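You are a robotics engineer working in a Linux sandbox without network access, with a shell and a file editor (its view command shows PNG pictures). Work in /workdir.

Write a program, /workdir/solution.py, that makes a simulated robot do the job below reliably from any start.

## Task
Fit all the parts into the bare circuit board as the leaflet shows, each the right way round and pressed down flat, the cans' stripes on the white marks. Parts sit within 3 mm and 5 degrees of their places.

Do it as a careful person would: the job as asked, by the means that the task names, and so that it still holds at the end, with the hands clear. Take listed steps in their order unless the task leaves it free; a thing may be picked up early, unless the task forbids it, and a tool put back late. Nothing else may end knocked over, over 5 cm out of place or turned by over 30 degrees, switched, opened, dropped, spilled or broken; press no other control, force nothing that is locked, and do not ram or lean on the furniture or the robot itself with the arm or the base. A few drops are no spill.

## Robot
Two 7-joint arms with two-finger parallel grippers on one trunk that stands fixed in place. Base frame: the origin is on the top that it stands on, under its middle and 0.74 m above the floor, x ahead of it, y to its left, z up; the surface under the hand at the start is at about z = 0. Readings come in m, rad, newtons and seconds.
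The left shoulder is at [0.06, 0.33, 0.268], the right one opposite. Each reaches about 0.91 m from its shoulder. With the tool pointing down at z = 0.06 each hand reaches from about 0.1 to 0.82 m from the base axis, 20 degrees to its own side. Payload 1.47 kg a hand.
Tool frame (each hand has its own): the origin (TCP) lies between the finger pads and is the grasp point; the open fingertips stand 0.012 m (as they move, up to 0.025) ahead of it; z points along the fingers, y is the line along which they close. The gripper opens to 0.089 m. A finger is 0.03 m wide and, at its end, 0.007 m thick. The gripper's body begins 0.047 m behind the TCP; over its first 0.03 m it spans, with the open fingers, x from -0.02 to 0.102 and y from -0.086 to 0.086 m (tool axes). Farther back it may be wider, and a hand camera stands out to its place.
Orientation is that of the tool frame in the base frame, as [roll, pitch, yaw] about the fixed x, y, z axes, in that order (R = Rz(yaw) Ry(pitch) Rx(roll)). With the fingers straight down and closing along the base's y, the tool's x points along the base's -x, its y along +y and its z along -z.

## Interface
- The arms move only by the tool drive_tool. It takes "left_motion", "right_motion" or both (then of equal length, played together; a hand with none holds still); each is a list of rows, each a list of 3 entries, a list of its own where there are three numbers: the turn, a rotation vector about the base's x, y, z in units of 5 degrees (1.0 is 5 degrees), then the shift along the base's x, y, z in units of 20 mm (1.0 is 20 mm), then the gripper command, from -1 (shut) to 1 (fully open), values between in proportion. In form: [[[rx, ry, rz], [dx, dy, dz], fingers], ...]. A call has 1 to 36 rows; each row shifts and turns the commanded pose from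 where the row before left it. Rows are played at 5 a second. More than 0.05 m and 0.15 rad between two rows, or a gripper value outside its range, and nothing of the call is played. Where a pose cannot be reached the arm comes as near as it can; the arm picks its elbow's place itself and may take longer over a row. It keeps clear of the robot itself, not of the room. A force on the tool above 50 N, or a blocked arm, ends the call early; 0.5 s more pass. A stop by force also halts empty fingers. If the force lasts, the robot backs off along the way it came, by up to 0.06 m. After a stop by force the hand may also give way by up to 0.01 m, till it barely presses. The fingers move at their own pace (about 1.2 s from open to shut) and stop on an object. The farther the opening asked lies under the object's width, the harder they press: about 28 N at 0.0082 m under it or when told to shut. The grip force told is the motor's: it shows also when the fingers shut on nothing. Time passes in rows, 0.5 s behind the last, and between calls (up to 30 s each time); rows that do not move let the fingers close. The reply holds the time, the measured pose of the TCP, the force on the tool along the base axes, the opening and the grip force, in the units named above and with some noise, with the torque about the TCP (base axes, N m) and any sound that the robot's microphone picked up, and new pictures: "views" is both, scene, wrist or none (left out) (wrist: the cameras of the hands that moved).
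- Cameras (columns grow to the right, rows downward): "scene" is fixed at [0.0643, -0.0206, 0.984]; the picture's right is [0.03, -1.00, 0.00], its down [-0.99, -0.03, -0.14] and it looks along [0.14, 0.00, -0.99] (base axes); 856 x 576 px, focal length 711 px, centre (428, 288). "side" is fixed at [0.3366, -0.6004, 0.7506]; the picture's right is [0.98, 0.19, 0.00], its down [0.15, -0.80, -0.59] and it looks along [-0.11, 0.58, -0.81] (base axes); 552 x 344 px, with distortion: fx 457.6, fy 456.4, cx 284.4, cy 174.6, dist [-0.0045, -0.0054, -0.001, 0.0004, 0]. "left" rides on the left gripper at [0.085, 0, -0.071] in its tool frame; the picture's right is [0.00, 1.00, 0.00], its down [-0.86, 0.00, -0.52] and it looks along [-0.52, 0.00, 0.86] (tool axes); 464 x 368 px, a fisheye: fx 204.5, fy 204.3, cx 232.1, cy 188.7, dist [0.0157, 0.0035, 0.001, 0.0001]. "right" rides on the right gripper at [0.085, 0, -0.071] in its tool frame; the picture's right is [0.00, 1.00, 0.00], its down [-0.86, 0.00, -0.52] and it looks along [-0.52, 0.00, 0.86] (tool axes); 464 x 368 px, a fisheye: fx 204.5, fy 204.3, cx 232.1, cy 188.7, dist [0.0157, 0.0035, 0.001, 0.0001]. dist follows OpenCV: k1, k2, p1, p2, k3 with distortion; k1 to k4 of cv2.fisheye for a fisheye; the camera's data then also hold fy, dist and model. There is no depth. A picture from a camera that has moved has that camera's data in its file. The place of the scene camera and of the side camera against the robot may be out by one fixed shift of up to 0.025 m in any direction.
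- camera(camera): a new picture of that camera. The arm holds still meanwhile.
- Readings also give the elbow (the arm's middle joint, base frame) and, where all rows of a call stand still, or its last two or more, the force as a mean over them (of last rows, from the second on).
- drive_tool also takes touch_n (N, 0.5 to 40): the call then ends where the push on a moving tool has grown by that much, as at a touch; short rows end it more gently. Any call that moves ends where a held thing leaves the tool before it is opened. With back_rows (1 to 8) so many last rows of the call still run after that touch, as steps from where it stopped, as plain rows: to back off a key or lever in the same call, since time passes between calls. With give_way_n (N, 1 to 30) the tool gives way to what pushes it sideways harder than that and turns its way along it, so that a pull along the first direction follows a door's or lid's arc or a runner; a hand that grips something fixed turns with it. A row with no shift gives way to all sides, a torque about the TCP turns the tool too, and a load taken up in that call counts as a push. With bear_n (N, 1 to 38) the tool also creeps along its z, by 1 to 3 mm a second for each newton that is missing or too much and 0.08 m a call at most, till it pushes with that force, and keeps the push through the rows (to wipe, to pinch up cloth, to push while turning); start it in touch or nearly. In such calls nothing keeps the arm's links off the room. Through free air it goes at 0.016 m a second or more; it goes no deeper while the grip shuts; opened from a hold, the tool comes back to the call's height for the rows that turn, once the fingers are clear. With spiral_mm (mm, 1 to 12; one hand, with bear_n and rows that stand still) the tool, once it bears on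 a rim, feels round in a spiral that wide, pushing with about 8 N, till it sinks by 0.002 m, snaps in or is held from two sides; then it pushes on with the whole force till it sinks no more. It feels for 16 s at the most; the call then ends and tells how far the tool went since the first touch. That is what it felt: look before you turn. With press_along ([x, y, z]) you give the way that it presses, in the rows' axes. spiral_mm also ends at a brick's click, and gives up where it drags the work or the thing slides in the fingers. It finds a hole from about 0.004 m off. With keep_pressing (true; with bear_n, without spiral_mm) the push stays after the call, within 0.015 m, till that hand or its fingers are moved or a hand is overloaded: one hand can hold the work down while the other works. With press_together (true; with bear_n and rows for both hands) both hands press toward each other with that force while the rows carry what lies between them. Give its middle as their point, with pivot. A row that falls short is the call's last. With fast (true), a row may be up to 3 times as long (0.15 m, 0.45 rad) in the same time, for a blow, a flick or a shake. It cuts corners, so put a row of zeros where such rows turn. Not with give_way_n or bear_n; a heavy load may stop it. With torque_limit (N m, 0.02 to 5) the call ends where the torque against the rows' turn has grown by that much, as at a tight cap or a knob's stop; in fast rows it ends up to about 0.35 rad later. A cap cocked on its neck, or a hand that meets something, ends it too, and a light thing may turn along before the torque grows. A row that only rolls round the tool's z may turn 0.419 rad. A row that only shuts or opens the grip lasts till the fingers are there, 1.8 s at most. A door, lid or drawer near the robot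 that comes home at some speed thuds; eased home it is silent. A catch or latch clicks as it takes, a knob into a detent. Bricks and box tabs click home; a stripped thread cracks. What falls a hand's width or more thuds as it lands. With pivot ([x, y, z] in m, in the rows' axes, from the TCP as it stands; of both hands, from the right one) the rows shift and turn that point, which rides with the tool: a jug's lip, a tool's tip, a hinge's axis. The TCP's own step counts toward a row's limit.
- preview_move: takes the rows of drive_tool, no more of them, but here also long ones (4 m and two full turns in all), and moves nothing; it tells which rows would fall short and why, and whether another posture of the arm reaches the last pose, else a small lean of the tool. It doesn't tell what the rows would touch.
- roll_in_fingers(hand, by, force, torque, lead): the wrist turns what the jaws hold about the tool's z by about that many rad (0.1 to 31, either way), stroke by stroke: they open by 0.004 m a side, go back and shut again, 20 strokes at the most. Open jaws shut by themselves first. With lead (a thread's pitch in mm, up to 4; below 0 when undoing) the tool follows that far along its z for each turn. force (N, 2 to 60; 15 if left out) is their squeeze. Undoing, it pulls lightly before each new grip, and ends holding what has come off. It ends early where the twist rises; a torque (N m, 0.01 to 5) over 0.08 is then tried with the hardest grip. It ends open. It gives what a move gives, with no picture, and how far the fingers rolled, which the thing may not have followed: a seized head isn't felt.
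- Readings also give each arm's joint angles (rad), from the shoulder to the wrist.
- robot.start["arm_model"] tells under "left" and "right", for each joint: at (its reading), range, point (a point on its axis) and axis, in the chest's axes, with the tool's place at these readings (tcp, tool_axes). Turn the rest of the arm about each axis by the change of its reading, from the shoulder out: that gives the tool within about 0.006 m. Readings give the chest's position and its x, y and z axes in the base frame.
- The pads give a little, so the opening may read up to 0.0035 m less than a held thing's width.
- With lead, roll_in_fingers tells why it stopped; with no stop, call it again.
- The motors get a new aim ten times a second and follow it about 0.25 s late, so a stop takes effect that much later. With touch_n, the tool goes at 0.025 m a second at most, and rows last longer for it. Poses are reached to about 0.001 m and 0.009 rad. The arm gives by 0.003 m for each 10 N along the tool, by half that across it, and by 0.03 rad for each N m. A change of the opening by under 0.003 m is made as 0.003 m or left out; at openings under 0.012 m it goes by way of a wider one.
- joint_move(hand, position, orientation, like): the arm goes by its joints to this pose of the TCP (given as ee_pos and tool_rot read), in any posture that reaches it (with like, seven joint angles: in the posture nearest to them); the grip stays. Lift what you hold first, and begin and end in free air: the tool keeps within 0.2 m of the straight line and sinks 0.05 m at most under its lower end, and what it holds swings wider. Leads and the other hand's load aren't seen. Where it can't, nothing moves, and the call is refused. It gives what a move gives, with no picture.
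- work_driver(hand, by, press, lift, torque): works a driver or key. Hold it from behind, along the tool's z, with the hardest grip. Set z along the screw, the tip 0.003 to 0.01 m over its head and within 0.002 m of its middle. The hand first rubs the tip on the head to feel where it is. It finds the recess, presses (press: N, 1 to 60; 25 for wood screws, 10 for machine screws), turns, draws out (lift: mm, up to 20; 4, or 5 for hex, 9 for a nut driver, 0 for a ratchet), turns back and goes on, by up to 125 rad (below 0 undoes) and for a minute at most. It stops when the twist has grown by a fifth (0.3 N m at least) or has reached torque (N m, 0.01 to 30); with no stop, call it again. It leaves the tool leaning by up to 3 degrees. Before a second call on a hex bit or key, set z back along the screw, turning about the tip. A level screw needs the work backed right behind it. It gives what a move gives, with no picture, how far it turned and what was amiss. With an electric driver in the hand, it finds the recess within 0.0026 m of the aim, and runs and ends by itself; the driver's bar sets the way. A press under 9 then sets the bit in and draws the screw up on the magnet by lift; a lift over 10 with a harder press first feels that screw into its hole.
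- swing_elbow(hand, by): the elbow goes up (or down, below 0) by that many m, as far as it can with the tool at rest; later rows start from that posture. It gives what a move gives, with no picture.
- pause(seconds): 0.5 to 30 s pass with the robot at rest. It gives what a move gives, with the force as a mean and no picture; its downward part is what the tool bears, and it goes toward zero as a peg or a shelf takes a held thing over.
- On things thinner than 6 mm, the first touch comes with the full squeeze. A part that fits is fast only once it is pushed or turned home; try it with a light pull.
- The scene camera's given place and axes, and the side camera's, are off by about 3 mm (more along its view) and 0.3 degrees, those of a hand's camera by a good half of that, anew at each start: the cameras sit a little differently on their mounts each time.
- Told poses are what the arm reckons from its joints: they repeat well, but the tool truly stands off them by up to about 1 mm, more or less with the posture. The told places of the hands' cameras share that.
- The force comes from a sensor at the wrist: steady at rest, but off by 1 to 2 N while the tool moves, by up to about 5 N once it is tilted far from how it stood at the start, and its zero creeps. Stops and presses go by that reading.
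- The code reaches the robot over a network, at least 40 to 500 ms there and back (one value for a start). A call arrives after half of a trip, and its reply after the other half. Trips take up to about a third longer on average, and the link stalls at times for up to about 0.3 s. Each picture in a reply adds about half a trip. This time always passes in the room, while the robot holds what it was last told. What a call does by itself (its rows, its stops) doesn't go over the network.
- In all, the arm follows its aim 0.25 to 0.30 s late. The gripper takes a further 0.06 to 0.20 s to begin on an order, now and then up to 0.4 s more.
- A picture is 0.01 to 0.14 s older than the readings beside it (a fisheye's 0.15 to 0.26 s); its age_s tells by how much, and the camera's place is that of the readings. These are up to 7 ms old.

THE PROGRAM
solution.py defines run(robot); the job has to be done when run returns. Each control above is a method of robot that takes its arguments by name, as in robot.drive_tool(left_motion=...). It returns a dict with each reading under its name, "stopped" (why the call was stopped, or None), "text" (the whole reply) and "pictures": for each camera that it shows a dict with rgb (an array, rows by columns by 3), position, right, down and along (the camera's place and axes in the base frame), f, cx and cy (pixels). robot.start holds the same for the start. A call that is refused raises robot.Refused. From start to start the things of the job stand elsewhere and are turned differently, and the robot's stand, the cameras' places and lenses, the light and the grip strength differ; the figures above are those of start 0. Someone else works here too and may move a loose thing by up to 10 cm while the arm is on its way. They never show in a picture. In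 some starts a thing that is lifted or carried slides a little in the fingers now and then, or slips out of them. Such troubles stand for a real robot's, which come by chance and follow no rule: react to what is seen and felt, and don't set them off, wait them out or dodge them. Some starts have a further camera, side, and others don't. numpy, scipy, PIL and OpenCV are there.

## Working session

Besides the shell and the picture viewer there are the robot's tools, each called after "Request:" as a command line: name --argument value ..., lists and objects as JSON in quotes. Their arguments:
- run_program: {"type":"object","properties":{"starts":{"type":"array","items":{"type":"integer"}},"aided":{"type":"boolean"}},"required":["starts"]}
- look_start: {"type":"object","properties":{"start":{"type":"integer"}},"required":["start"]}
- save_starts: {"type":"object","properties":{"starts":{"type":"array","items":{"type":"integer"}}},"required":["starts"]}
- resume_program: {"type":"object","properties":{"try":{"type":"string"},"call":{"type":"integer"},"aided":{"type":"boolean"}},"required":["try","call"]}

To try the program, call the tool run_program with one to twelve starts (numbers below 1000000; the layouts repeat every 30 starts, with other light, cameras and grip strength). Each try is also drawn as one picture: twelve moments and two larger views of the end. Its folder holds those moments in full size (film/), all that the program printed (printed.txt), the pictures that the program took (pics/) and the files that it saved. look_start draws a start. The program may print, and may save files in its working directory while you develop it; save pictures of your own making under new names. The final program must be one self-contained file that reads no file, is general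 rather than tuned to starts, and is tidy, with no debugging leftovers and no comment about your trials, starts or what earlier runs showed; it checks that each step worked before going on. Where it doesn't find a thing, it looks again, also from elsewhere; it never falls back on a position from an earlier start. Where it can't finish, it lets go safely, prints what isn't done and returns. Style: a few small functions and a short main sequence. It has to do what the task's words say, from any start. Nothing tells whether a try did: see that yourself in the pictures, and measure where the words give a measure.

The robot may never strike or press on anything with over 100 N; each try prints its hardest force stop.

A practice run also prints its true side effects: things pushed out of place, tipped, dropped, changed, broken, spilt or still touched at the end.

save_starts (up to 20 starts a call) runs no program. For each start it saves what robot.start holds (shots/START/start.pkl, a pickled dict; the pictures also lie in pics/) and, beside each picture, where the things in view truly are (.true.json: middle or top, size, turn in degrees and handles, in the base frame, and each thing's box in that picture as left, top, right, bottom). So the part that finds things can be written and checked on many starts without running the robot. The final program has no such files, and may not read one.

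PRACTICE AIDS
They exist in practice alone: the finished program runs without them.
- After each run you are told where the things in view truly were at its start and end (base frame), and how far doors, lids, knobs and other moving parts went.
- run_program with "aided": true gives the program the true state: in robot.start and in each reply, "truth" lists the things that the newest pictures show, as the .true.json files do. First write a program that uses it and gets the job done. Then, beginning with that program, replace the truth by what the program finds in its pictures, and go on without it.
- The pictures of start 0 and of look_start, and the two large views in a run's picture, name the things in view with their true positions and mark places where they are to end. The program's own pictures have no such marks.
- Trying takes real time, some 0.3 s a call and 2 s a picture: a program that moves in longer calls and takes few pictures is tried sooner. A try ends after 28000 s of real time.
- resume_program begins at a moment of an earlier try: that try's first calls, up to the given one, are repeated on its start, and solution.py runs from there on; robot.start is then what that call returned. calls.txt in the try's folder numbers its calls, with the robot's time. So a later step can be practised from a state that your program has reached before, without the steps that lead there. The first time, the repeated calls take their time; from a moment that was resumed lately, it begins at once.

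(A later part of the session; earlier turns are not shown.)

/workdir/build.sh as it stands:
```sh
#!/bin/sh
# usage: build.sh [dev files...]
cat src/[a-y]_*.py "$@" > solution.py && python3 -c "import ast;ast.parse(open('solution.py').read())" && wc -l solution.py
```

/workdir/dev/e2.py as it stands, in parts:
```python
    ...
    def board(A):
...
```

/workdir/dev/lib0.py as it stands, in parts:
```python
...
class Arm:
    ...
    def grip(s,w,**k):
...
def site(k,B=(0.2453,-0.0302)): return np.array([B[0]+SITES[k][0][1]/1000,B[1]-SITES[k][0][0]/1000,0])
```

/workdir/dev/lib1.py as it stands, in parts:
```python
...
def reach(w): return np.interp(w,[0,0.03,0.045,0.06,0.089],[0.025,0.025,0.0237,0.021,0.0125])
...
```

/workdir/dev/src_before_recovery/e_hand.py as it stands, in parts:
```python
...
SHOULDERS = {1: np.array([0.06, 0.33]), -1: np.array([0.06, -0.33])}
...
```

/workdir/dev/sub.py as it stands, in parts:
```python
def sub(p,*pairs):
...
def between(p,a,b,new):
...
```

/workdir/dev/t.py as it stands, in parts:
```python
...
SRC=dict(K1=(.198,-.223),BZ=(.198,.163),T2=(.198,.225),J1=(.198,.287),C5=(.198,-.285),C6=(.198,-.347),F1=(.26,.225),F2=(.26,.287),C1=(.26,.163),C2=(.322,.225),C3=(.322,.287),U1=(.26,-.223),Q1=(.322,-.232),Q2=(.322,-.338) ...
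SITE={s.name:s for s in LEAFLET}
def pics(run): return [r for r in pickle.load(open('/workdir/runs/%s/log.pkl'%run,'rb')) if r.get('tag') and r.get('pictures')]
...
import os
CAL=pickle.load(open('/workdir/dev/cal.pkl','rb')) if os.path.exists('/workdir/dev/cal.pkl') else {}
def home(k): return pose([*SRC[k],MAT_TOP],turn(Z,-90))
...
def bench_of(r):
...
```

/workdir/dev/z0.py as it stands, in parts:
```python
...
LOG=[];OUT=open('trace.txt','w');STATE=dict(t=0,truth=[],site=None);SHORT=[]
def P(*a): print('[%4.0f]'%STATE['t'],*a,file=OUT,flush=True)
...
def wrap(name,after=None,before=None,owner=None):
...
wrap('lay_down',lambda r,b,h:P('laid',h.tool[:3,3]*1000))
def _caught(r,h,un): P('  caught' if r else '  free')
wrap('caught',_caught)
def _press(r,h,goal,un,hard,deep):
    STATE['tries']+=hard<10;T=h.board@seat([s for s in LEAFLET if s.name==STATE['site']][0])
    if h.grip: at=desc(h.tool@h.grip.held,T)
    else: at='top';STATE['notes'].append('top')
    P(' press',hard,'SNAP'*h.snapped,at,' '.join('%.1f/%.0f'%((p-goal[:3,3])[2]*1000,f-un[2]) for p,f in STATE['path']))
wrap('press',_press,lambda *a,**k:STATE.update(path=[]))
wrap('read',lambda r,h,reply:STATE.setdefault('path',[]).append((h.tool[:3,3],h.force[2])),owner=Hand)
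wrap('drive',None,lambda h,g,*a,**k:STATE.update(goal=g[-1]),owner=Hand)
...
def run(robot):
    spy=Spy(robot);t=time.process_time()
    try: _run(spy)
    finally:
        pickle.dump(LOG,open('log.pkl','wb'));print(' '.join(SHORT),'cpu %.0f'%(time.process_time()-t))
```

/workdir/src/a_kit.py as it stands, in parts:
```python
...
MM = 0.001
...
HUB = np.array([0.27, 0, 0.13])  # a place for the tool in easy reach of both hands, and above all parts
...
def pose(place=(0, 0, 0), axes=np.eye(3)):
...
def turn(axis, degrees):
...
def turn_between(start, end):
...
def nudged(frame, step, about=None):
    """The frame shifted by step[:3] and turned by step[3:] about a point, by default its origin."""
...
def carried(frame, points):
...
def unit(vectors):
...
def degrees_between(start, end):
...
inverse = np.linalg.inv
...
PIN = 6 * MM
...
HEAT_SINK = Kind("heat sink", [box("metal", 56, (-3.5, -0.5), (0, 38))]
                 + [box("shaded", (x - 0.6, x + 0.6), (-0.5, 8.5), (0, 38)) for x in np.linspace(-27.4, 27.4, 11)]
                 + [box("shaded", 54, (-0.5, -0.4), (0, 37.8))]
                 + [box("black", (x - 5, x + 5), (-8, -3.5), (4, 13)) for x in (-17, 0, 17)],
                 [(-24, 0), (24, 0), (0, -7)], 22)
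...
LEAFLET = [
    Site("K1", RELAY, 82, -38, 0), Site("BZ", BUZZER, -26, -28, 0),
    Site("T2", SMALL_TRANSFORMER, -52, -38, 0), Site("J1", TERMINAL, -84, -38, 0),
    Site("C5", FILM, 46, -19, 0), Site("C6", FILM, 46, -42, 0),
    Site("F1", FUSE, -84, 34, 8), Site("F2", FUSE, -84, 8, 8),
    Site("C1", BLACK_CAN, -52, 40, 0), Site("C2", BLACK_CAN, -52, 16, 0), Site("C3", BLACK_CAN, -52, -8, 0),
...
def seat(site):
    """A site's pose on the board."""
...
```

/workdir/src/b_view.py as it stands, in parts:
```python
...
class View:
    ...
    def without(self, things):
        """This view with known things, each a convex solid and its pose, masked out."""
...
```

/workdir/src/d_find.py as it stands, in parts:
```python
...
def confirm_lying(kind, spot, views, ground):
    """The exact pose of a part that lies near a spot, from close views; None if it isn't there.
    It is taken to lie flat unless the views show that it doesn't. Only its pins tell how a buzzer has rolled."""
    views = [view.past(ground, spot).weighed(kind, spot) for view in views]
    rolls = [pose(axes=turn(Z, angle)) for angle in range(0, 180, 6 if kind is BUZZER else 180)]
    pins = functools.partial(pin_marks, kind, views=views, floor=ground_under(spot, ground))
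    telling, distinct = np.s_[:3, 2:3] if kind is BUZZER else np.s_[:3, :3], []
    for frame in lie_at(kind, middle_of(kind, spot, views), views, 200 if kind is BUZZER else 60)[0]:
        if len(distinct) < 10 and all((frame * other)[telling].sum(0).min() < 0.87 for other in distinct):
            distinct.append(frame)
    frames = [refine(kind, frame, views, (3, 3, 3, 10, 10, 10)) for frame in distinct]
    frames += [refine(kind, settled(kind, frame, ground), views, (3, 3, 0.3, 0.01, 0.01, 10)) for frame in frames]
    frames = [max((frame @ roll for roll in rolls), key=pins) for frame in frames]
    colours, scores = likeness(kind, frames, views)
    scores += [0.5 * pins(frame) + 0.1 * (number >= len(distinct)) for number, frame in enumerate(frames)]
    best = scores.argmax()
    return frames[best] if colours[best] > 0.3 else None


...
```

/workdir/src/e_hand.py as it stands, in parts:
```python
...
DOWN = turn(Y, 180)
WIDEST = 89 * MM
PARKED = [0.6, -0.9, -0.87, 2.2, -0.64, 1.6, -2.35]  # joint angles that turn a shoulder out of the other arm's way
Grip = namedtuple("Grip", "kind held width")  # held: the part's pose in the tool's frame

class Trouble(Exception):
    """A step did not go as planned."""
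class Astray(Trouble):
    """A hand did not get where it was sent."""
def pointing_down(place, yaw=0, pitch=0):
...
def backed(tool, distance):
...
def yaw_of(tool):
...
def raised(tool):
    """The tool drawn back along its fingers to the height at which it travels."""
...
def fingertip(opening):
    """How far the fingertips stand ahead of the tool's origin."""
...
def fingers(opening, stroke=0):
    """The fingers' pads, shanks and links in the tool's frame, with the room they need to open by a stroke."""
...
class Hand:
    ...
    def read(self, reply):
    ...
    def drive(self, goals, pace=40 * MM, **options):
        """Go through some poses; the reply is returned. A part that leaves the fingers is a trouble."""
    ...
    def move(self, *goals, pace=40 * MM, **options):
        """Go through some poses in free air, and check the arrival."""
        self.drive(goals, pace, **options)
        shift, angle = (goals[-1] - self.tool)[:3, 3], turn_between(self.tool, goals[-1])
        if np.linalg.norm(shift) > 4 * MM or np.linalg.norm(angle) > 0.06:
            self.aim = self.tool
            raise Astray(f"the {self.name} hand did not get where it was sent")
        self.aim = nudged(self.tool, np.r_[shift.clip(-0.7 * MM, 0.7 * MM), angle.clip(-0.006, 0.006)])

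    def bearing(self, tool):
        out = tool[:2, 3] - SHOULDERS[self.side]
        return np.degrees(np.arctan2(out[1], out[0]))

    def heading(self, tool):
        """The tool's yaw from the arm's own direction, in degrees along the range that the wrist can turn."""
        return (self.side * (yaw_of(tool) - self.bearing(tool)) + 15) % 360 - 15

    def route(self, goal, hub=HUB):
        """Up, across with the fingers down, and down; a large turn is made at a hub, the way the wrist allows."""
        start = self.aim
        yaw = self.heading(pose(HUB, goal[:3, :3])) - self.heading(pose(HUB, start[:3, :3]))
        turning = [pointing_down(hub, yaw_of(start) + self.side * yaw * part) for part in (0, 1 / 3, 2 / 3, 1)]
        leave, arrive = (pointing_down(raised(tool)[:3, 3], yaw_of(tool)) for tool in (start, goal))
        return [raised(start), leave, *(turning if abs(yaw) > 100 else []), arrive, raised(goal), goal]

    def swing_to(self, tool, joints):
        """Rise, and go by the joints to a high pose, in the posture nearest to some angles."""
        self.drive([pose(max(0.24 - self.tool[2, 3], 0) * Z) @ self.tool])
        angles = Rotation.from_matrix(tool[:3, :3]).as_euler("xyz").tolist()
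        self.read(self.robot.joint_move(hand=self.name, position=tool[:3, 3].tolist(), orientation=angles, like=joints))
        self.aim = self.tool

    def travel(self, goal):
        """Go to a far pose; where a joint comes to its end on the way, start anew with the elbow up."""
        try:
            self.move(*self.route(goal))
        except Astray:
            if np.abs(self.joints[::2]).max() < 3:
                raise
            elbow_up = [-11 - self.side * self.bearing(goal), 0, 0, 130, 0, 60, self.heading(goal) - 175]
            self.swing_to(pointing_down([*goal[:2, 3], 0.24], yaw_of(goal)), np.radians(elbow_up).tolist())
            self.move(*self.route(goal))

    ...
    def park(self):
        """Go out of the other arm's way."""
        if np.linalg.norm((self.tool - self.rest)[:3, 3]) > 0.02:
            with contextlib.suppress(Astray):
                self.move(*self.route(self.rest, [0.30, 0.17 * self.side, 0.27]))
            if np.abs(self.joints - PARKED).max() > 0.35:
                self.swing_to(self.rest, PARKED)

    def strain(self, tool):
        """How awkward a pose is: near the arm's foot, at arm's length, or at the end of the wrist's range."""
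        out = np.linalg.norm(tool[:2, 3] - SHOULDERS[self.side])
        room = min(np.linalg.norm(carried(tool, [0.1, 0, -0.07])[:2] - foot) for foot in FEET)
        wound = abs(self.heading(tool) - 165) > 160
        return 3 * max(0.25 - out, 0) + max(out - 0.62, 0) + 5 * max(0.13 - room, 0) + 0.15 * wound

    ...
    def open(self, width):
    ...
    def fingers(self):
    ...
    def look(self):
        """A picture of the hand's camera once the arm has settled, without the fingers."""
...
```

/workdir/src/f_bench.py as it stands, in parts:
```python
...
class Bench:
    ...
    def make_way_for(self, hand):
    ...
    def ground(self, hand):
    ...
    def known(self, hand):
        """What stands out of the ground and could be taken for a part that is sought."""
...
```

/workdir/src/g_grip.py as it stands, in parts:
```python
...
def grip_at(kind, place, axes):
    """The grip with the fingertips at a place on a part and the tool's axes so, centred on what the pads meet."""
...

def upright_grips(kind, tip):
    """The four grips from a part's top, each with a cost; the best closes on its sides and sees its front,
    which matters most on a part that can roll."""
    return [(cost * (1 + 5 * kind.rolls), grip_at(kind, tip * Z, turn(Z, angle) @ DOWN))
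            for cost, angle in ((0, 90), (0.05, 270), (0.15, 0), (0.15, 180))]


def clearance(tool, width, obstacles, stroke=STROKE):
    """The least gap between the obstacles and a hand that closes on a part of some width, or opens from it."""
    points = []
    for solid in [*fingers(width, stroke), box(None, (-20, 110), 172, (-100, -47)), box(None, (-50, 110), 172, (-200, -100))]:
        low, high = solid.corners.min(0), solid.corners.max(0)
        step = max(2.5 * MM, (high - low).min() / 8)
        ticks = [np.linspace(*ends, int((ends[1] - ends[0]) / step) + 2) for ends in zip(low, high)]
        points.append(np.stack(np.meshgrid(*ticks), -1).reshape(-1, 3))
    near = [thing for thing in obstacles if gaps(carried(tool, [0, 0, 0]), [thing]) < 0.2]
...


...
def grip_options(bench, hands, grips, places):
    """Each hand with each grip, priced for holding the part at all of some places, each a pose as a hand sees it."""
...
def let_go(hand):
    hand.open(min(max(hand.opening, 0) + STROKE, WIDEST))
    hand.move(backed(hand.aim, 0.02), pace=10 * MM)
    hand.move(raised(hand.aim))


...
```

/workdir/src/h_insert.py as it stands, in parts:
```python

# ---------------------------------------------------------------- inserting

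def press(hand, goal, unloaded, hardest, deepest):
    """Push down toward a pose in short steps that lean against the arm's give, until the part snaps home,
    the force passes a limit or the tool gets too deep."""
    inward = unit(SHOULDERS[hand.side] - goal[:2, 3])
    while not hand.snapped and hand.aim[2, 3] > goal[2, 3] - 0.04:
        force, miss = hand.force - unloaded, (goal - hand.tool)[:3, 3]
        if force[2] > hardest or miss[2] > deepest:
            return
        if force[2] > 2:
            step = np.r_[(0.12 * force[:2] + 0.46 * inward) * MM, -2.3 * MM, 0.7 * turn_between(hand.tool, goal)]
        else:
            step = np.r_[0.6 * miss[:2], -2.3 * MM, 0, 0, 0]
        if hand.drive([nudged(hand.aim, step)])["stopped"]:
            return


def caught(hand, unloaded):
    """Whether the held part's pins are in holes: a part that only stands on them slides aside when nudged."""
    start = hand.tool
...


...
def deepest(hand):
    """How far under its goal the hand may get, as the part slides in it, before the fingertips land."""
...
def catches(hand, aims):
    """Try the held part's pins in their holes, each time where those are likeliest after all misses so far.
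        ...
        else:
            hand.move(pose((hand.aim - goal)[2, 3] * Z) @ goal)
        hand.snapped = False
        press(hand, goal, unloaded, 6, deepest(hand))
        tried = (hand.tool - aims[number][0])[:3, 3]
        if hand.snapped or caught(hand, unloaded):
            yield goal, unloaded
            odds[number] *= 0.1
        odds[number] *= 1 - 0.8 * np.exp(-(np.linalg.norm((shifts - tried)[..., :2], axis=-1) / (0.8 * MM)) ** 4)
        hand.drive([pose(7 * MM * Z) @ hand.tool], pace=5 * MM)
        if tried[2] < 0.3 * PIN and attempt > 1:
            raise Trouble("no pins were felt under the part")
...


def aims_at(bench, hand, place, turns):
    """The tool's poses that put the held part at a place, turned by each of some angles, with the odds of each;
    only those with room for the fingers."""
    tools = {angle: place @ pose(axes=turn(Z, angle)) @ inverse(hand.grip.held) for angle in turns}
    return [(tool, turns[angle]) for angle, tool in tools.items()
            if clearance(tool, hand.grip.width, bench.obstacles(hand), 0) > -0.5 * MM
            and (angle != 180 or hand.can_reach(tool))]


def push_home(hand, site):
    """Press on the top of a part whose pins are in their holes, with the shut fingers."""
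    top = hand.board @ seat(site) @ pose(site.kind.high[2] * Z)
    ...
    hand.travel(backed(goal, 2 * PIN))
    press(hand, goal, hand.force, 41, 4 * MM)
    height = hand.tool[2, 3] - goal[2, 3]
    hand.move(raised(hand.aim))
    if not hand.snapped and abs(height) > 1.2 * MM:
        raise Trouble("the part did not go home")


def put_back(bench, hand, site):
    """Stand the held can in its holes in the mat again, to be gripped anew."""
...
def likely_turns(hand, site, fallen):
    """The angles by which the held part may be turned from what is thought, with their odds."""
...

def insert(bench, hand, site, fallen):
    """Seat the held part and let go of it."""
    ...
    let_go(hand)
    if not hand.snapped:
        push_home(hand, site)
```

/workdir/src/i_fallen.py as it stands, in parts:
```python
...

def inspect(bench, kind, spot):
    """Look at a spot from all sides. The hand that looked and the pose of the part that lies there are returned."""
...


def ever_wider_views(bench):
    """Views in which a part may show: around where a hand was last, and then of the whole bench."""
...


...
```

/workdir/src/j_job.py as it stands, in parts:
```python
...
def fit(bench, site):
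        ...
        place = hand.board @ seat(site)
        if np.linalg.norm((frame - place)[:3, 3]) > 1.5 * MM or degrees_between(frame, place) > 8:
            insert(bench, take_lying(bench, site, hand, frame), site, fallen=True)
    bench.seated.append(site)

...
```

```bash
cd /workdir && cp -r src dev/src_ctx4
python3 - <<'E'
import sys
sys.path.insert(0,'/workdir/dev'); from sub import *
sub('src/e_hand.py',
('''Grip = namedtuple(''','''EASY = (35, 300)  # the headings that leave the wrist some room to turn either way
Grip = namedtuple('''),
('''        self.drive(goals, pace, **options)
        shift, angle = (goals[-1] - self.tool)[:3, 3], turn_between(self.tool, goals[-1])
        if np.linalg.norm(shift) > 4 * MM or np.linalg.norm(angle) > 0.06:
''','''        self.drive(goals, pace, **options)
        if np.linalg.norm((self.aim - self.tool)[:3, 3]) > 2 * MM:
            self.drive([self.aim] * 3)
        shift, angle = (goals[-1] - self.tool)[:3, 3], turn_between(self.tool, goals[-1])
        if np.linalg.norm(shift) > 5 * MM or np.linalg.norm(angle) > 0.06:
'''),
('''    def bearing(self, tool):
        out = tool[:2, 3] - SHOULDERS[self.side]
        return np.degrees(np.arctan2(out[1], out[0]))
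''','''    def bearing(self, place):
        """The direction of a place from the shoulder, in degrees toward the arm's own side."""
        out = place[:2] - SHOULDERS[self.side]
        return self.side * np.degrees(np.arctan2(out[1], out[0]))
'''),
('''        return (self.side * (yaw_of(tool) - self.bearing(tool)) + 15) % 360 - 15
''','''        return (self.side * yaw_of(tool) - self.bearing(tool[:3, 3]) + 15) % 360 - 15

    def headed(self, place, heading):
        return pointing_down(place, self.side * (heading + self.bearing(place)))
'''),
('''        yaw = self.heading(pose(HUB, goal[:3, :3])) - self.heading(pose(HUB, start[:3, :3]))
        turning = [pointing_down(hub, yaw_of(start) + self.side * yaw * part) for part in (0, 1 / 3, 2 / 3, 1)]
''','''        first, last = (self.heading(tool) + self.bearing(tool[:3, 3]) - self.bearing(hub) for tool in (start, goal))
        turning = [self.headed(hub, heading) for heading in np.linspace(first, last, 4).clip(*EASY)]
'''),
('*(turning if abs(yaw) > 100 else [])','*(turning if abs(last - first) > 100 else [])'),
('''        self.read(self.robot.joint_move(hand=self.name, position=tool[:3, 3].tolist(), orientation=angles, like=joints))
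        self.aim = self.tool
''','''        try:
            reply = self.robot.joint_move(hand=self.name, position=tool[:3, 3].tolist(), orientation=angles, like=joints)
        except self.robot.Refused as refusal:
            raise Astray(f"the {self.name} arm could not change its posture") from refusal
        self.read(reply)
        self.aim = self.tool
'''),
('''            elbow_up = [-11 - self.side * self.bearing(goal), 0, 0, 130, 0, 60, self.heading(goal) - 175]
            self.swing_to(pointing_down([*goal[:2, 3], 0.24], yaw_of(goal)), np.radians(elbow_up).tolist())
''','''            out, heading = goal[:2, 3] - SHOULDERS[self.side], np.clip(self.heading(goal), *EASY)
            place = np.r_[goal[:2, 3] - max(np.linalg.norm(out) - 0.55, 0) * unit(out), 0.24]
            elbow_up = [-11 - self.bearing(place), 0, 0, 130, 0, 60, heading - 175]
            self.swing_to(self.headed(place, heading), np.radians(elbow_up).tolist())
'''),
('self.route(self.rest, [0.30, 0.17 * self.side, 0.27])','self.route(self.rest, np.array([0.30, 0.17 * self.side, 0.27]))'),
('''        wound = abs(self.heading(tool) - 165) > 160
''','''        wound = not EASY[0] - 10 < self.heading(tool) < EASY[1] + 10
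'''),
)
sub('src/d_find.py',('colours[best] > 0.3 else','colours[best] > 0.45 else'))
between('src/g_grip.py','def upright_grips','def clearance','''def upright_grips(kind, lowest):
    """Grips from a part's top, each with a cost. The best is low, closes on its sides and sees its front, which
    matters most on a part that can roll; but a heat sink would keel over between fingers on its sides."""
    costs = {90: 0, 270: 0.05, 0: 0.15, 180: 0.15} if kind is not HEAT_SINK else {90: 0.6, 270: 0.6, 0: 0, 180: 0}
    return [(cost * (1 + 5 * kind.rolls) + 15 * (tip - lowest), grip_at(kind, tip * Z, turn(Z, angle) @ DOWN))
            for angle, cost in costs.items()
            for tip in lowest + np.array([0, 2, 4]) * MM if tip == lowest or tip < kind.high[2] - 7 * MM]


''')
between('src/h_insert.py','def press(','def caught','''def press(hand, goal, unloaded, hardest, deepest):
    """Push down toward a pose in short steps that lean against the arm's give, until the part snaps home,
    the force passes a limit or the tool gets too deep."""
    inward = unit(SHOULDERS[hand.side] - goal[:2, 3])
    while not hand.snapped and hand.aim[2, 3] > goal[2, 3] - 0.04:
        force, miss = hand.force - unloaded, (goal - hand.tool)[:3, 3]
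        if np.linalg.norm(force) > hardest or miss[2] > deepest:
            return
        step = np.r_[0.6 * miss[:2], -2.3 * MM, 0, 0, 0]
        if force[2] > 2:
            step += np.r_[(0.12 * force[:2] + 0.46 * inward) * MM, 0, 0.7 * turn_between(hand.tool, goal)]
        if hand.drive([nudged(hand.aim, step)])["stopped"]:
            return


''')
sub('src/h_insert.py',
('''# ---------------------------------------------------------------- inserting

''','''# ---------------------------------------------------------------- inserting

FIRMEST = 39  # newtons


'''),
('''        if hand.snapped or caught(hand, unloaded):
            yield goal, unloaded
''','''        sank = tried[2] < 0.3 * PIN
        if hand.snapped or sank or caught(hand, unloaded):
            yield pose(np.r_[hand.tool[:2, 3], goal[2, 3]], goal[:3, :3]), unloaded
'''),
('if tried[2] < 0.3 * PIN and attempt > 1:','if sank and attempt > 1:'),
('''    only those with room for the fingers."""''','''    only those within reach, and with room for the fingers where a part has rolled in them."""'''),
('''            if clearance(tool, hand.grip.width, bench.obstacles(hand), 0) > -0.5 * MM
''','''            if (not hand.grip.kind.rolls or clearance(tool, hand.grip.width, bench.obstacles(hand), 0) > -0.5 * MM)
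'''),
('''with the shut fingers."""''','''with the shut fingers; tell whether it is home."""'''),
('''    press(hand, goal, hand.force, 41, 4 * MM)
    height = hand.tool[2, 3] - goal[2, 3]
    hand.move(raised(hand.aim))
    if not hand.snapped and abs(height) > 1.2 * MM:
        raise Trouble("the part did not go home")
''','''    hand.snapped = False
    press(hand, goal, hand.force, FIRMEST, 4 * MM)
    height = hand.tool[2, 3] - goal[2, 3]
    hand.drive([raised(hand.aim)])
    return hand.snapped or abs(height) < 0.6 * MM
'''))
between('src/h_insert.py','def insert(',None,'') if False else None
s=open('src/h_insert.py').read()
s=s[:s.index('def insert(')]+'''def sinks(hand, goal, unloaded, firmness):
    """Press the held part on and tell whether its pins went in. One that only seemed caught, or is the wrong way
    round, doesn't begin to sink under a moderate force, and is pressed no harder."""
    sunk = max(hand.tool[2, 3] - 0.8 * MM, goal[2, 3] + 3 * MM)
    press(hand, goal, unloaded, firmness, deepest(hand))
    if hand.tool[2, 3] < sunk:
        press(hand, goal, unloaded, FIRMEST, deepest(hand))
    return hand.snapped or (hand.tool[2, 3] < sunk and caught(hand, unloaded))


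def insert(bench, hand, site, fallen):
    """Seat the held part and let go of it."""
    aims = aims_at(bench, hand, hand.board @ seat(site), likely_turns(hand, site, fallen))
    if not any(odds == 1 for _, odds in aims):
        put_back(bench, hand, site)
        raise Trouble("the fingers have no room with the part as it sits in them")
    for count, (goal, unloaded) in enumerate(catches(hand, aims)):
        if sinks(hand, goal, unloaded, (15 if site.kind.rolls else 21) + min(2 * count, 8)):
            break
    hand.drive([hand.tool], pace=4 * MM)
    let_go(hand)
    if not (hand.snapped or push_home(hand, site)):
        raise Trouble("the part did not go home")
'''
open('src/h_insert.py','w').write(s)
sub('src/g_grip.py',('''    hand.move(backed(hand.aim, 0.02), pace=10 * MM)
    hand.move(raised(hand.aim))
''','''    hand.drive([backed(hand.aim, 0.02)], pace=10 * MM)
    hand.drive([raised(hand.aim)])
'''))
between('src/i_fallen.py','def inspect(','def ever_wider_views','''def ring_of_looks(bench, hand, spot):
    """Poses of a hand, clear of all things, from which its camera sees a spot from all sides."""
    places = [np.array([spot[0] - back, spot[1], max(0.09, spot[2] + 0.05)]) for back in (0, 0.03, 0.06, 0.09)]
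    tools, obstacles = [], bench.obstacles(hand)
    for heading in np.linspace(*EASY, 6):
        tools += [tool for tool in (hand.headed(place, heading) for place in places)
                  if clearance(tool, WIDEST, obstacles, 0) > 0][:1]
    return tools


def inspect(bench, kind, spot):
    """Look at a spot from all sides. The hand that looked and the pose of the part that lies there are returned."""
    rings = {hand: ring_of_looks(bench, hand, spot) for hand in bench.hands}
    for hand in sorted(rings, key=lambda hand: sum(map(hand.strain, rings[hand]))):
        bench.make_way_for(hand)
        hand.asked, views = WIDEST, []
        for tool in filter(hand.can_reach, rings[hand]):
            with contextlib.suppress(Astray):
                hand.travel(tool)
                views.append(hand.look().without(bench.known(hand)))
        if len(views) > 2:
            return hand, confirm_lying(kind, spot, views, bench.ground(hand))
    return None, None


''')
sub('src/j_job.py',('''        if np.linalg.norm((frame - place)[:3, 3]) > 1.5 * MM or degrees_between(frame, place) > 8:
''','''        in_place = np.linalg.norm((frame - place)[:3, 3]) < 3 * MM and degrees_between(frame, place) < 8
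        if not (in_place and push_home(hand, site)):
'''))
E
cat dev/sub.py; grep -n 'bearing' src/*.py dev/z*.py | cut -c1-150
cat > dev/nominal.py <<'E'
exec(open('/workdir/dev/t.py').read())
r=[r for r in pics('031_start7') if r['loose']][0];b=bench_of(r)
b.loose={SITE[k]:home(k) for k in SRC}
for h in b.hands: h.aim=pointing_down(HUB)
for s in LEAFLET:
    seen=b.loose.pop(s);places=[lambda h:seen,lambda h:h.board@seat(s)]
    O=sorted(grip_options(b,b.hands,upright_grips(s.kind,s.kind.tip),places),key=lambda o:o.cost)
    print(s.name,' | '.join('%.2f %s h%.0f/%.0f w%.0f tip%.1f cl%.1f/%.1f'%(o.cost,o.hand.name[0],*map(o.hand.heading,o.tools),o.grip.width*1e3,1e3*carried(inverse(o.grip.held),fingertip(o.grip.width)*Z)[2],*[1e3*clearance(t,o.grip.width,b.obstacles(o.hand)) for t in o.tools]) for o in O[:3]))
    b.seated.append(s)
E
time python3 dev/nominal.py
```

```text
def sub(p,*pairs):
    p='/workdir/src/'+p if not p.startswith('/') else p;s=open(p).read()
    for a,b in pairs:
        assert s.count(a)==1,(p,a,s.count(a));s=s.replace(a,b)
    open(p,'w').write(s)
def between(p,a,b,new):
    p='/workdir/src/'+p;s=open(p).read();i=s.index(a);j=s.index(b,i) if b else len(s)
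    open(p,'w').write(s[:i]+new+s[j:])
src/e_hand.py:100:    def bearing(self, tool):
src/e_hand.py:106:        return (self.side * (yaw_of(tool) - self.bearing(tool)) + 15) % 360 - 15
src/e_hand.py:130:            elbow_up = [-11 - self.side * self.bearing(goal), 0, 0, 130, 0, 60, self.heading(goal) - 175]
K1 0.23 l h166/162 w15 tip3.0 cl3.0/0.0 | 0.38 l h-14/342 w15 tip3.0 cl3.0/0.0 | 0.45 r h128/146 w15 tip3.0 cl3.0/0.0
BZ 0.06 r h74/64 w12 tip2.0 cl2.0/2.0 | 0.10 l h50/65 w12 tip2.0 cl2.0/2.0 | 0.30 r h254/244 w12 tip2.0 cl2.0/2.0
T2 0.08 r h256/247 w19 tip4.0 cl4.0/0.9 | 0.13 r h76/67 w19 tip4.0 cl4.0/0.9 | 0.15 r h166/157 w14 tip4.0 cl4.0/4.0
J1 1.24 r h257/249 w16 tip4.0 cl4.0/-2.0 | 1.34 r h167/159 w12 tip4.0 cl4.0/-2.0 | 1.49 r h-13/339 w12 tip4.0 cl4.0/-2.0
C5 0.06 l h257/248 w25 tip5.0 cl5.0/1.8 | 0.16 l h167/158 w9 tip5.0 cl5.0/5.0 | 0.31 l h-13/338 w9 tip5.0 cl5.0/5.0
C6 0.83 l h258/251 w25 tip5.0 cl5.0/-1.2 | 1.09 r h173/241 w25 tip5.0 cl5.0/-1.2 | 1.09 l h168/161 w9 tip5.0 cl5.0/-1.5
F1 0.00 r h70/60 w19 tip3.5 cl3.5/3.5 | 0.05 r h250/240 w19 tip3.5 cl3.5/3.5 | 0.07 l h28/52 w19 tip3.5 cl3.5/3.5
F2 0.08 r h252/243 w19 tip3.5 cl3.5/3.5 | 0.13 r h72/63 w19 tip3.5 cl3.5/3.5 | 0.18 r h162/153 w6 tip3.5 cl3.5/3.5
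C1 0.49 r h68/57 w16 tip10.0 cl10.0/-0.8 | 0.49 l h40/54 w16 tip10.0 cl10.0/-0.8 | 0.79 r h248/237 w16 tip10.0 cl10.0/-0.8
C2 0.49 r h65/60 w16 tip10.0 cl10.0/-0.7 | 0.49 l h22/57 w16 tip10.0 cl10.0/-0.7 | 0.79 r h245/240 w16 tip10.0 cl6.4/-0.7
C3 0.00 l h9/60 w16 tip10.0 cl10.0/2.8 | 0.05 r h67/63 w16 tip10.0 cl10.0/2.8 | 0.30 l h189/240 w16 tip10.0 cl6.4/2.8
U1 0.11 l h250/249 w40 tip16.0 cl16.0/0.3 | 0.15 l h160/159 w6 tip16.0 cl16.0/9.4 | 0.16 r h28/64 w40 tip16.0 cl16.0/0.3
Q1 0.00 r h21/53 w56 tip22.0 cl22.0/2.1 | 0.00 l h65/57 w56 tip22.0 cl22.0/2.1 | 0.05 r h201/233 w56 tip22.0 cl10.8/2.1
Q2 0.15 r h88/136 w12 tip22.0 cl22.0/18.0 | 0.15 r h268/316 w12 tip22.0 cl22.0/18.0 | 0.25 l h158/151 w12 tip22.0 cl22.0/18.0
C4 0.23 l h74/64 w25 tip22.0 cl20.9/9.4 | 0.39 l h254/244 w25 tip22.0 cl20.9/9.4 | 0.44 r h-5/52 w25 tip22.0 cl20.9/9.4
L1 0.08 l h252/247 w14 tip15.0 cl15.0/3.2 | 0.15 l h72/67 w14 tip15.0 cl15.0/3.2 | 0.19 r h191/229 w14 tip15.0 cl15.0/3.2
T1 0.01 r h62/58 w42 tip18.0 cl18.0/1.3 | 0.01 l h33/62 w42 tip18.0 cl18.0/1.3 | 0.06 r h242/238 w42 tip18.0 cl9.9/1.3Traceback (most recent call last):
  File "<stdin>", line 3, in <module>
  File "/workdir/dev/sub.py", line 2, in sub
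    p='/workdir/src/'+p if not p.startswith('/') else p;s=open(p).read()
                                                          ~~~~^^^
FileNotFoundError: [Errno 2] No such file or directory: '/workdir/src/src/e_hand.py'

real	0m10.093s
user	0m19.067s
sys	0m0.584s
```

```bash
ls -t /tmp/bash_jobs.$UID/ | head -3; for j in $(ls -t /tmp/bash_jobs.$UID/ | head -2); do ls -la /tmp/bash_jobs.$UID/$j; done
```

```text
ff8063d68bac
total 20
drwx------ 2 agent agent 4096 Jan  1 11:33 .
drwx------ 3 agent agent 4096 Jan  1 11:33 ..
-rw-r--r-- 1 agent agent    5 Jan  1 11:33 pid
-rw-r--r-- 1 agent agent    0 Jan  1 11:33 stderr
-rw-r--r-- 1 agent agent   13 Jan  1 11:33 stdout
-rw-r--r-- 1 agent agent  312 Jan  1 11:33 waiter
```

```bash
cd /workdir && sed -i "s#p='/workdir/src/'+p if not p.startswith('/') else p#p='/workdir/src/'+p.replace('src/','') if not p.startswith('/') else p#; s#p='/workdir/src/'+p;s=#p='/workdir/src/'+p.replace('src/','');s=#" dev/sub.py && cat > /tmp/ed1.py <<'E'
import sys
sys.path.insert(0,'/workdir/dev'); from sub import *
sub('e_hand.py',
('''Grip = namedtuple(''','''EASY = (35, 300)  # the headings that leave the wrist some room to turn either way
Grip = namedtuple('''),
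('''        self.drive(goals, pace, **options)
        shift, angle = (goals[-1] - self.tool)[:3, 3], turn_between(self.tool, goals[-1])
        if np.linalg.norm(shift) > 4 * MM or np.linalg.norm(angle) > 0.06:
''','''        self.drive(goals, pace, **options)
        if np.linalg.norm((self.aim - self.tool)[:3, 3]) > 2 * MM:
            self.drive([self.aim] * 3)
        shift, angle = (goals[-1] - self.tool)[:3, 3], turn_between(self.tool, goals[-1])
        if np.linalg.norm(shift) > 5 * MM or np.linalg.norm(angle) > 0.06:
'''),
('''    def bearing(self, tool):
        out = tool[:2, 3] - SHOULDERS[self.side]
        return np.degrees(np.arctan2(out[1], out[0]))
''','''    def bearing(self, place):
        """The direction of a place from the shoulder, in degrees toward the arm's own side."""
        out = place[:2] - SHOULDERS[self.side]
        return self.side * np.degrees(np.arctan2(out[1], out[0]))
'''),
('''        return (self.side * (yaw_of(tool) - self.bearing(tool)) + 15) % 360 - 15
''','''        return (self.side * yaw_of(tool) - self.bearing(tool[:3, 3]) + 15) % 360 - 15

    def headed(self, place, heading):
        return pointing_down(place, self.side * (heading + self.bearing(place)))
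'''),
('''        yaw = self.heading(pose(HUB, goal[:3, :3])) - self.heading(pose(HUB, start[:3, :3]))
        turning = [pointing_down(hub, yaw_of(start) + self.side * yaw * part) for part in (0, 1 / 3, 2 / 3, 1)]
''','''        first, last = (self.heading(tool) + self.bearing(tool[:3, 3]) - self.bearing(hub) for tool in (start, goal))
        turning = [self.headed(hub, heading) for heading in np.linspace(first, last, 4).clip(*EASY)]
'''),
('*(turning if abs(yaw) > 100 else [])','*(turning if abs(last - first) > 100 else [])'),
('''        self.read(self.robot.joint_move(hand=self.name, position=tool[:3, 3].tolist(), orientation=angles, like=joints))
        self.aim = self.tool
''','''        try:
            reply = self.robot.joint_move(hand=self.name, position=tool[:3, 3].tolist(), orientation=angles, like=joints)
        except self.robot.Refused as refusal:
            raise Astray(f"the {self.name} arm could not change its posture") from refusal
        self.read(reply)
        self.aim = self.tool
'''),
('''            elbow_up = [-11 - self.side * self.bearing(goal), 0, 0, 130, 0, 60, self.heading(goal) - 175]
            self.swing_to(pointing_down([*goal[:2, 3], 0.24], yaw_of(goal)), np.radians(elbow_up).tolist())
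''','''            out, heading = goal[:2, 3] - SHOULDERS[self.side], np.clip(self.heading(goal), *EASY)
            place = np.r_[goal[:2, 3] - max(np.linalg.norm(out) - 0.55, 0) * unit(out), 0.24]
            elbow_up = [-11 - self.bearing(place), 0, 0, 130, 0, 60, heading - 175]
            self.swing_to(self.headed(place, heading), np.radians(elbow_up).tolist())
'''),
('self.route(self.rest, [0.30, 0.17 * self.side, 0.27])','self.route(self.rest, np.array([0.30, 0.17 * self.side, 0.27]))'),
('''        wound = abs(self.heading(tool) - 165) > 160
''','''        wound = not EASY[0] - 10 < self.heading(tool) < EASY[1] + 10
'''),
)
sub('d_find.py',('colours[best] > 0.3 else','colours[best] > 0.45 else'))
between('g_grip.py','def upright_grips','def clearance','''def upright_grips(kind, lowest):
    """Grips from a part's top, each with a cost. The best is low, closes on its sides and sees its front, which
    matters most on a part that can roll; but a heat sink would keel over between fingers on its sides."""
    costs = {90: 0, 270: 0.05, 0: 0.15, 180: 0.15} if kind is not HEAT_SINK else {90: 0.6, 270: 0.6, 0: 0, 180: 0}
    return [(cost * (1 + 5 * kind.rolls) + 15 * (tip - lowest), grip_at(kind, tip * Z, turn(Z, angle) @ DOWN))
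            for angle, cost in costs.items()
            for tip in lowest + np.array([0, 2, 4]) * MM if tip == lowest or tip < kind.high[2] - 7 * MM]


''')
between('h_insert.py','def press(','def caught','''def press(hand, goal, unloaded, hardest, deepest):
    """Push down toward a pose in short steps that lean against the arm's give, until the part snaps home,
    the force passes a limit or the tool gets too deep."""
    inward = unit(SHOULDERS[hand.side] - goal[:2, 3])
    while not hand.snapped and hand.aim[2, 3] > goal[2, 3] - 0.04:
        force, miss = hand.force - unloaded, (goal - hand.tool)[:3, 3]
        if np.linalg.norm(force) > hardest or miss[2] > deepest:
            return
        step = np.r_[0.6 * miss[:2], -2.3 * MM, 0, 0, 0]
        if force[2] > 2:
            step += np.r_[(0.12 * force[:2] + 0.46 * inward) * MM, 0, 0.7 * turn_between(hand.tool, goal)]
        if hand.drive([nudged(hand.aim, step)])["stopped"]:
            return


''')
sub('h_insert.py',
('''# ---------------------------------------------------------------- inserting

''','''# ---------------------------------------------------------------- inserting

FIRMEST = 39  # newtons


'''),
('''        if hand.snapped or caught(hand, unloaded):
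            yield goal, unloaded
''','''        sank = tried[2] < 0.3 * PIN
        if hand.snapped or sank or caught(hand, unloaded):
            yield pose(np.r_[hand.tool[:2, 3], goal[2, 3]], goal[:3, :3]), unloaded
'''),
('if tried[2] < 0.3 * PIN and attempt > 1:','if sank and attempt > 1:'),
('''    only those with room for the fingers."""''','''    only those within reach, and with room for the fingers where a part has rolled in them."""'''),
('''            if clearance(tool, hand.grip.width, bench.obstacles(hand), 0) > -0.5 * MM
''','''            if (not hand.grip.kind.rolls or clearance(tool, hand.grip.width, bench.obstacles(hand), 0) > -0.5 * MM)
'''),
('''with the shut fingers."""''','''with the shut fingers; tell whether it is home."""'''),
('''    press(hand, goal, hand.force, 41, 4 * MM)
    height = hand.tool[2, 3] - goal[2, 3]
    hand.move(raised(hand.aim))
    if not hand.snapped and abs(height) > 1.2 * MM:
        raise Trouble("the part did not go home")
''','''    hand.snapped = False
    press(hand, goal, hand.force, FIRMEST, 4 * MM)
    height = hand.tool[2, 3] - goal[2, 3]
    hand.drive([raised(hand.aim)])
    return hand.snapped or abs(height) < 0.6 * MM
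'''))
between('h_insert.py','def insert(',None,'''def sinks(hand, goal, unloaded, firmness):
    """Press the held part on and tell whether its pins went in. One that only seemed caught, or is the wrong way
    round, doesn't begin to sink under a moderate force, and is pressed no harder."""
    sunk = max(hand.tool[2, 3] - 0.8 * MM, goal[2, 3] + 3 * MM)
    press(hand, goal, unloaded, firmness, deepest(hand))
    if hand.tool[2, 3] < sunk:
        press(hand, goal, unloaded, FIRMEST, deepest(hand))
    return hand.snapped or (hand.tool[2, 3] < sunk and caught(hand, unloaded))


def insert(bench, hand, site, fallen):
    """Seat the held part and let go of it."""
    aims = aims_at(bench, hand, hand.board @ seat(site), likely_turns(hand, site, fallen))
    if not any(odds == 1 for _, odds in aims):
        put_back(bench, hand, site)
        raise Trouble("the fingers have no room with the part as it sits in them")
    for count, (goal, unloaded) in enumerate(catches(hand, aims)):
        if sinks(hand, goal, unloaded, (15 if site.kind.rolls else 21) + min(2 * count, 8)):
            break
    hand.drive([hand.tool], pace=4 * MM)
    let_go(hand)
    if not (hand.snapped or push_home(hand, site)):
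        raise Trouble("the part did not go home")
''')
sub('g_grip.py',('''    hand.move(backed(hand.aim, 0.02), pace=10 * MM)
    hand.move(raised(hand.aim))
''','''    hand.drive([backed(hand.aim, 0.02)], pace=10 * MM)
    hand.drive([raised(hand.aim)])
'''))
between('i_fallen.py','def inspect(','def ever_wider_views','''def ring_of_looks(bench, hand, spot):
    """Poses of a hand, clear of all things, from which its camera sees a spot from all sides."""
    places = [np.array([spot[0] - back, spot[1], max(0.09, spot[2] + 0.05)]) for back in (0, 0.03, 0.06, 0.09)]
    tools, obstacles = [], bench.obstacles(hand)
    for heading in np.linspace(*EASY, 6):
        tools += [tool for tool in (hand.headed(place, heading) for place in places)
                  if clearance(tool, WIDEST, obstacles, 0) > 0][:1]
    return tools


def inspect(bench, kind, spot):
    """Look at a spot from all sides. The hand that looked and the pose of the part that lies there are returned."""
    rings = {hand: ring_of_looks(bench, hand, spot) for hand in bench.hands}
    for hand in sorted(rings, key=lambda hand: sum(map(hand.strain, rings[hand]))):
        bench.make_way_for(hand)
        hand.asked, views = WIDEST, []
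        for tool in filter(hand.can_reach, rings[hand]):
            with contextlib.suppress(Astray):
                hand.travel(tool)
                views.append(hand.look().without(bench.known(hand)))
        if len(views) > 2:
            return hand, confirm_lying(kind, spot, views, bench.ground(hand))
    return None, None


''')
sub('j_job.py',('''        if np.linalg.norm((frame - place)[:3, 3]) > 1.5 * MM or degrees_between(frame, place) > 8:
''','''        in_place = np.linalg.norm((frame - place)[:3, 3]) < 3 * MM and degrees_between(frame, place) < 8
        if not (in_place and push_home(hand, site)):
'''))
E
python3 /tmp/ed1.py && OMP_NUM_THREADS=1 OPENBLAS_NUM_THREADS=1 python3 dev/nominal.py
```

```text
K1 0.14 l h256/252 w19 tip7.0 cl7.0/1.0 | 0.17 l h76/72 w19 tip7.0 cl7.0/1.0 | 0.23 l h166/162 w15 tip3.0 cl3.0/0.0
BZ 0.06 r h74/64 w12 tip2.0 cl2.0/2.0 | 0.10 l h50/65 w12 tip2.0 cl2.0/2.0 | 0.30 r h254/244 w12 tip2.0 cl2.0/2.0
T2 0.08 r h256/247 w19 tip4.0 cl4.0/0.9 | 0.09 r h256/247 w19 tip6.0 cl6.0/1.3 | 0.12 r h256/247 w19 tip8.0 cl8.0/1.3
J1 0.22 r h167/159 w12 tip8.0 cl8.0/2.0 | 0.27 r h167/159 w12 tip6.0 cl6.0/0.0 | 0.37 r h-13/339 w12 tip8.0 cl8.0/2.0
C5 0.06 l h257/248 w25 tip5.0 cl5.0/1.8 | 0.09 l h257/248 w25 tip7.0 cl7.0/1.8 | 0.12 l h257/248 w25 tip9.0 cl9.0/1.8
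C6 0.28 l h258/251 w25 tip9.0 cl9.0/-0.0 | 0.54 r h173/241 w25 tip9.0 cl9.0/-0.0 | 0.67 l h78/71 w25 tip9.0 cl9.0/-0.0
F1 0.00 r h70/60 w19 tip3.5 cl3.5/3.5 | 0.03 r h70/60 w19 tip5.5 cl5.5/5.5 | 0.05 r h250/240 w19 tip3.5 cl3.5/3.5
F2 0.08 r h252/243 w19 tip3.5 cl3.5/3.5 | 0.11 r h252/243 w19 tip5.5 cl5.5/5.5 | 0.13 r h72/63 w19 tip3.5 cl3.5/3.5
C1 0.13 r h68/57 w16 tip14.0 cl14.0/0.0 | 0.13 l h40/54 w16 tip14.0 cl14.0/0.0 | 0.43 r h248/237 w16 tip14.0 cl14.0/0.0
C2 0.14 r h65/60 w16 tip14.0 cl14.0/-0.0 | 0.29 l h22/57 w16 tip14.0 cl14.0/-0.0 | 0.44 r h245/240 w16 tip14.0 cl8.4/-0.0
C3 0.05 r h67/63 w16 tip10.0 cl10.0/2.8 | 0.08 r h67/63 w16 tip12.0 cl12.0/3.5 | 0.11 r h67/63 w16 tip14.0 cl14.0/3.5
U1 0.11 l h250/249 w40 tip16.0 cl16.0/0.3 | 0.14 l h250/249 w40 tip20.0 cl20.0/1.0 | 0.14 l h250/249 w40 tip18.0 cl18.0/0.3
Q1 0.00 r h110/143 w12 tip22.0 cl22.0/22.0 | 0.00 l h155/147 w12 tip22.0 cl22.0/22.0 | 0.03 r h110/143 w12 tip24.0 cl24.0/24.0
Q2 0.00 r h88/136 w12 tip22.0 cl22.0/18.0 | 0.03 r h88/136 w12 tip24.0 cl24.0/18.0 | 0.06 r h88/136 w12 tip26.0 cl25.7/20.0
C4 0.23 l h74/64 w25 tip22.0 cl20.9/9.4 | 0.26 l h74/64 w25 tip24.0 cl20.9/9.4 | 0.29 l h74/64 w25 tip26.0 cl21.0/9.4
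L1 0.08 l h252/247 w14 tip15.0 cl15.0/3.2 | 0.11 l h252/247 w14 tip17.0 cl17.0/3.2 | 0.14 l h252/247 w14 tip19.0 cl19.0/3.2
T1 0.01 r h62/58 w42 tip18.0 cl18.0/1.3 | 0.01 l h33/62 w42 tip18.0 cl18.0/1.3 | 0.04 r h62/58 w42 tip20.0 cl20.0/1.3
```

```bash
cd /workdir && cat > /tmp/ed2.py <<'E'
import sys
sys.path.insert(0,'/workdir/dev'); from sub import *
sub('h_insert.py',
('''with the shut fingers; tell whether it is home."""''','''with the shut fingers.
    Tell whether it snapped home or is as low as if it had."""'''),
('return hand.snapped or abs(height) < 0.6 * MM','return hand.snapped or -3.5 * MM < height < 0'),
('''    if not (hand.snapped or push_home(hand, site)):
        raise Trouble("the part did not go home")
''','''    if not hand.snapped:
        push_home(hand, site)
    if not hand.snapped:
        raise Trouble("the part was not heard to go home")
'''))
sub('/workdir/dev/z0.py',
('''def _caught(r,h,un): P('  caught' if r else '  free')
wrap('caught',_caught)''','''def _caught(r,h,un): P('  caught' if r else '  free',((STATE['path'][0][0]-STATE['p0'])@h.tool[:3,:3])*1000,(STATE['path'][0][1]-un)@h.tool[:3,:3])
wrap('caught',_caught,lambda h,un:STATE.update(path=[],p0=h.tool[:3,3]))'''),
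("f-un[2]) for","f[2]-un[2]) for"),("(h.tool[:3,3],h.force[2])","(h.tool[:3,3],h.force)"),
('''    finally:
''','''    finally:
        b=STATE['bench'];last={}
        for r in LOG:
            for t in r['truth'] or []:
                for n in r['seated']:
                    s=[s for s in LEAFLET if s.name==n][0];p=carried(r['board']@seat(s),s.kind.middle)
                    if np.linalg.norm(p-t['centre'])<.009: last[n]=t.get('tilt')
        print('tilts',{k:v for k,v in last.items() if v and v>1})
'''))
E
python3 /tmp/ed2.py && ./build.sh dev/z0.py && python3 -c "import ast;ast.parse(open('solution.py').read())"
```

```text
1560 solution.py
```

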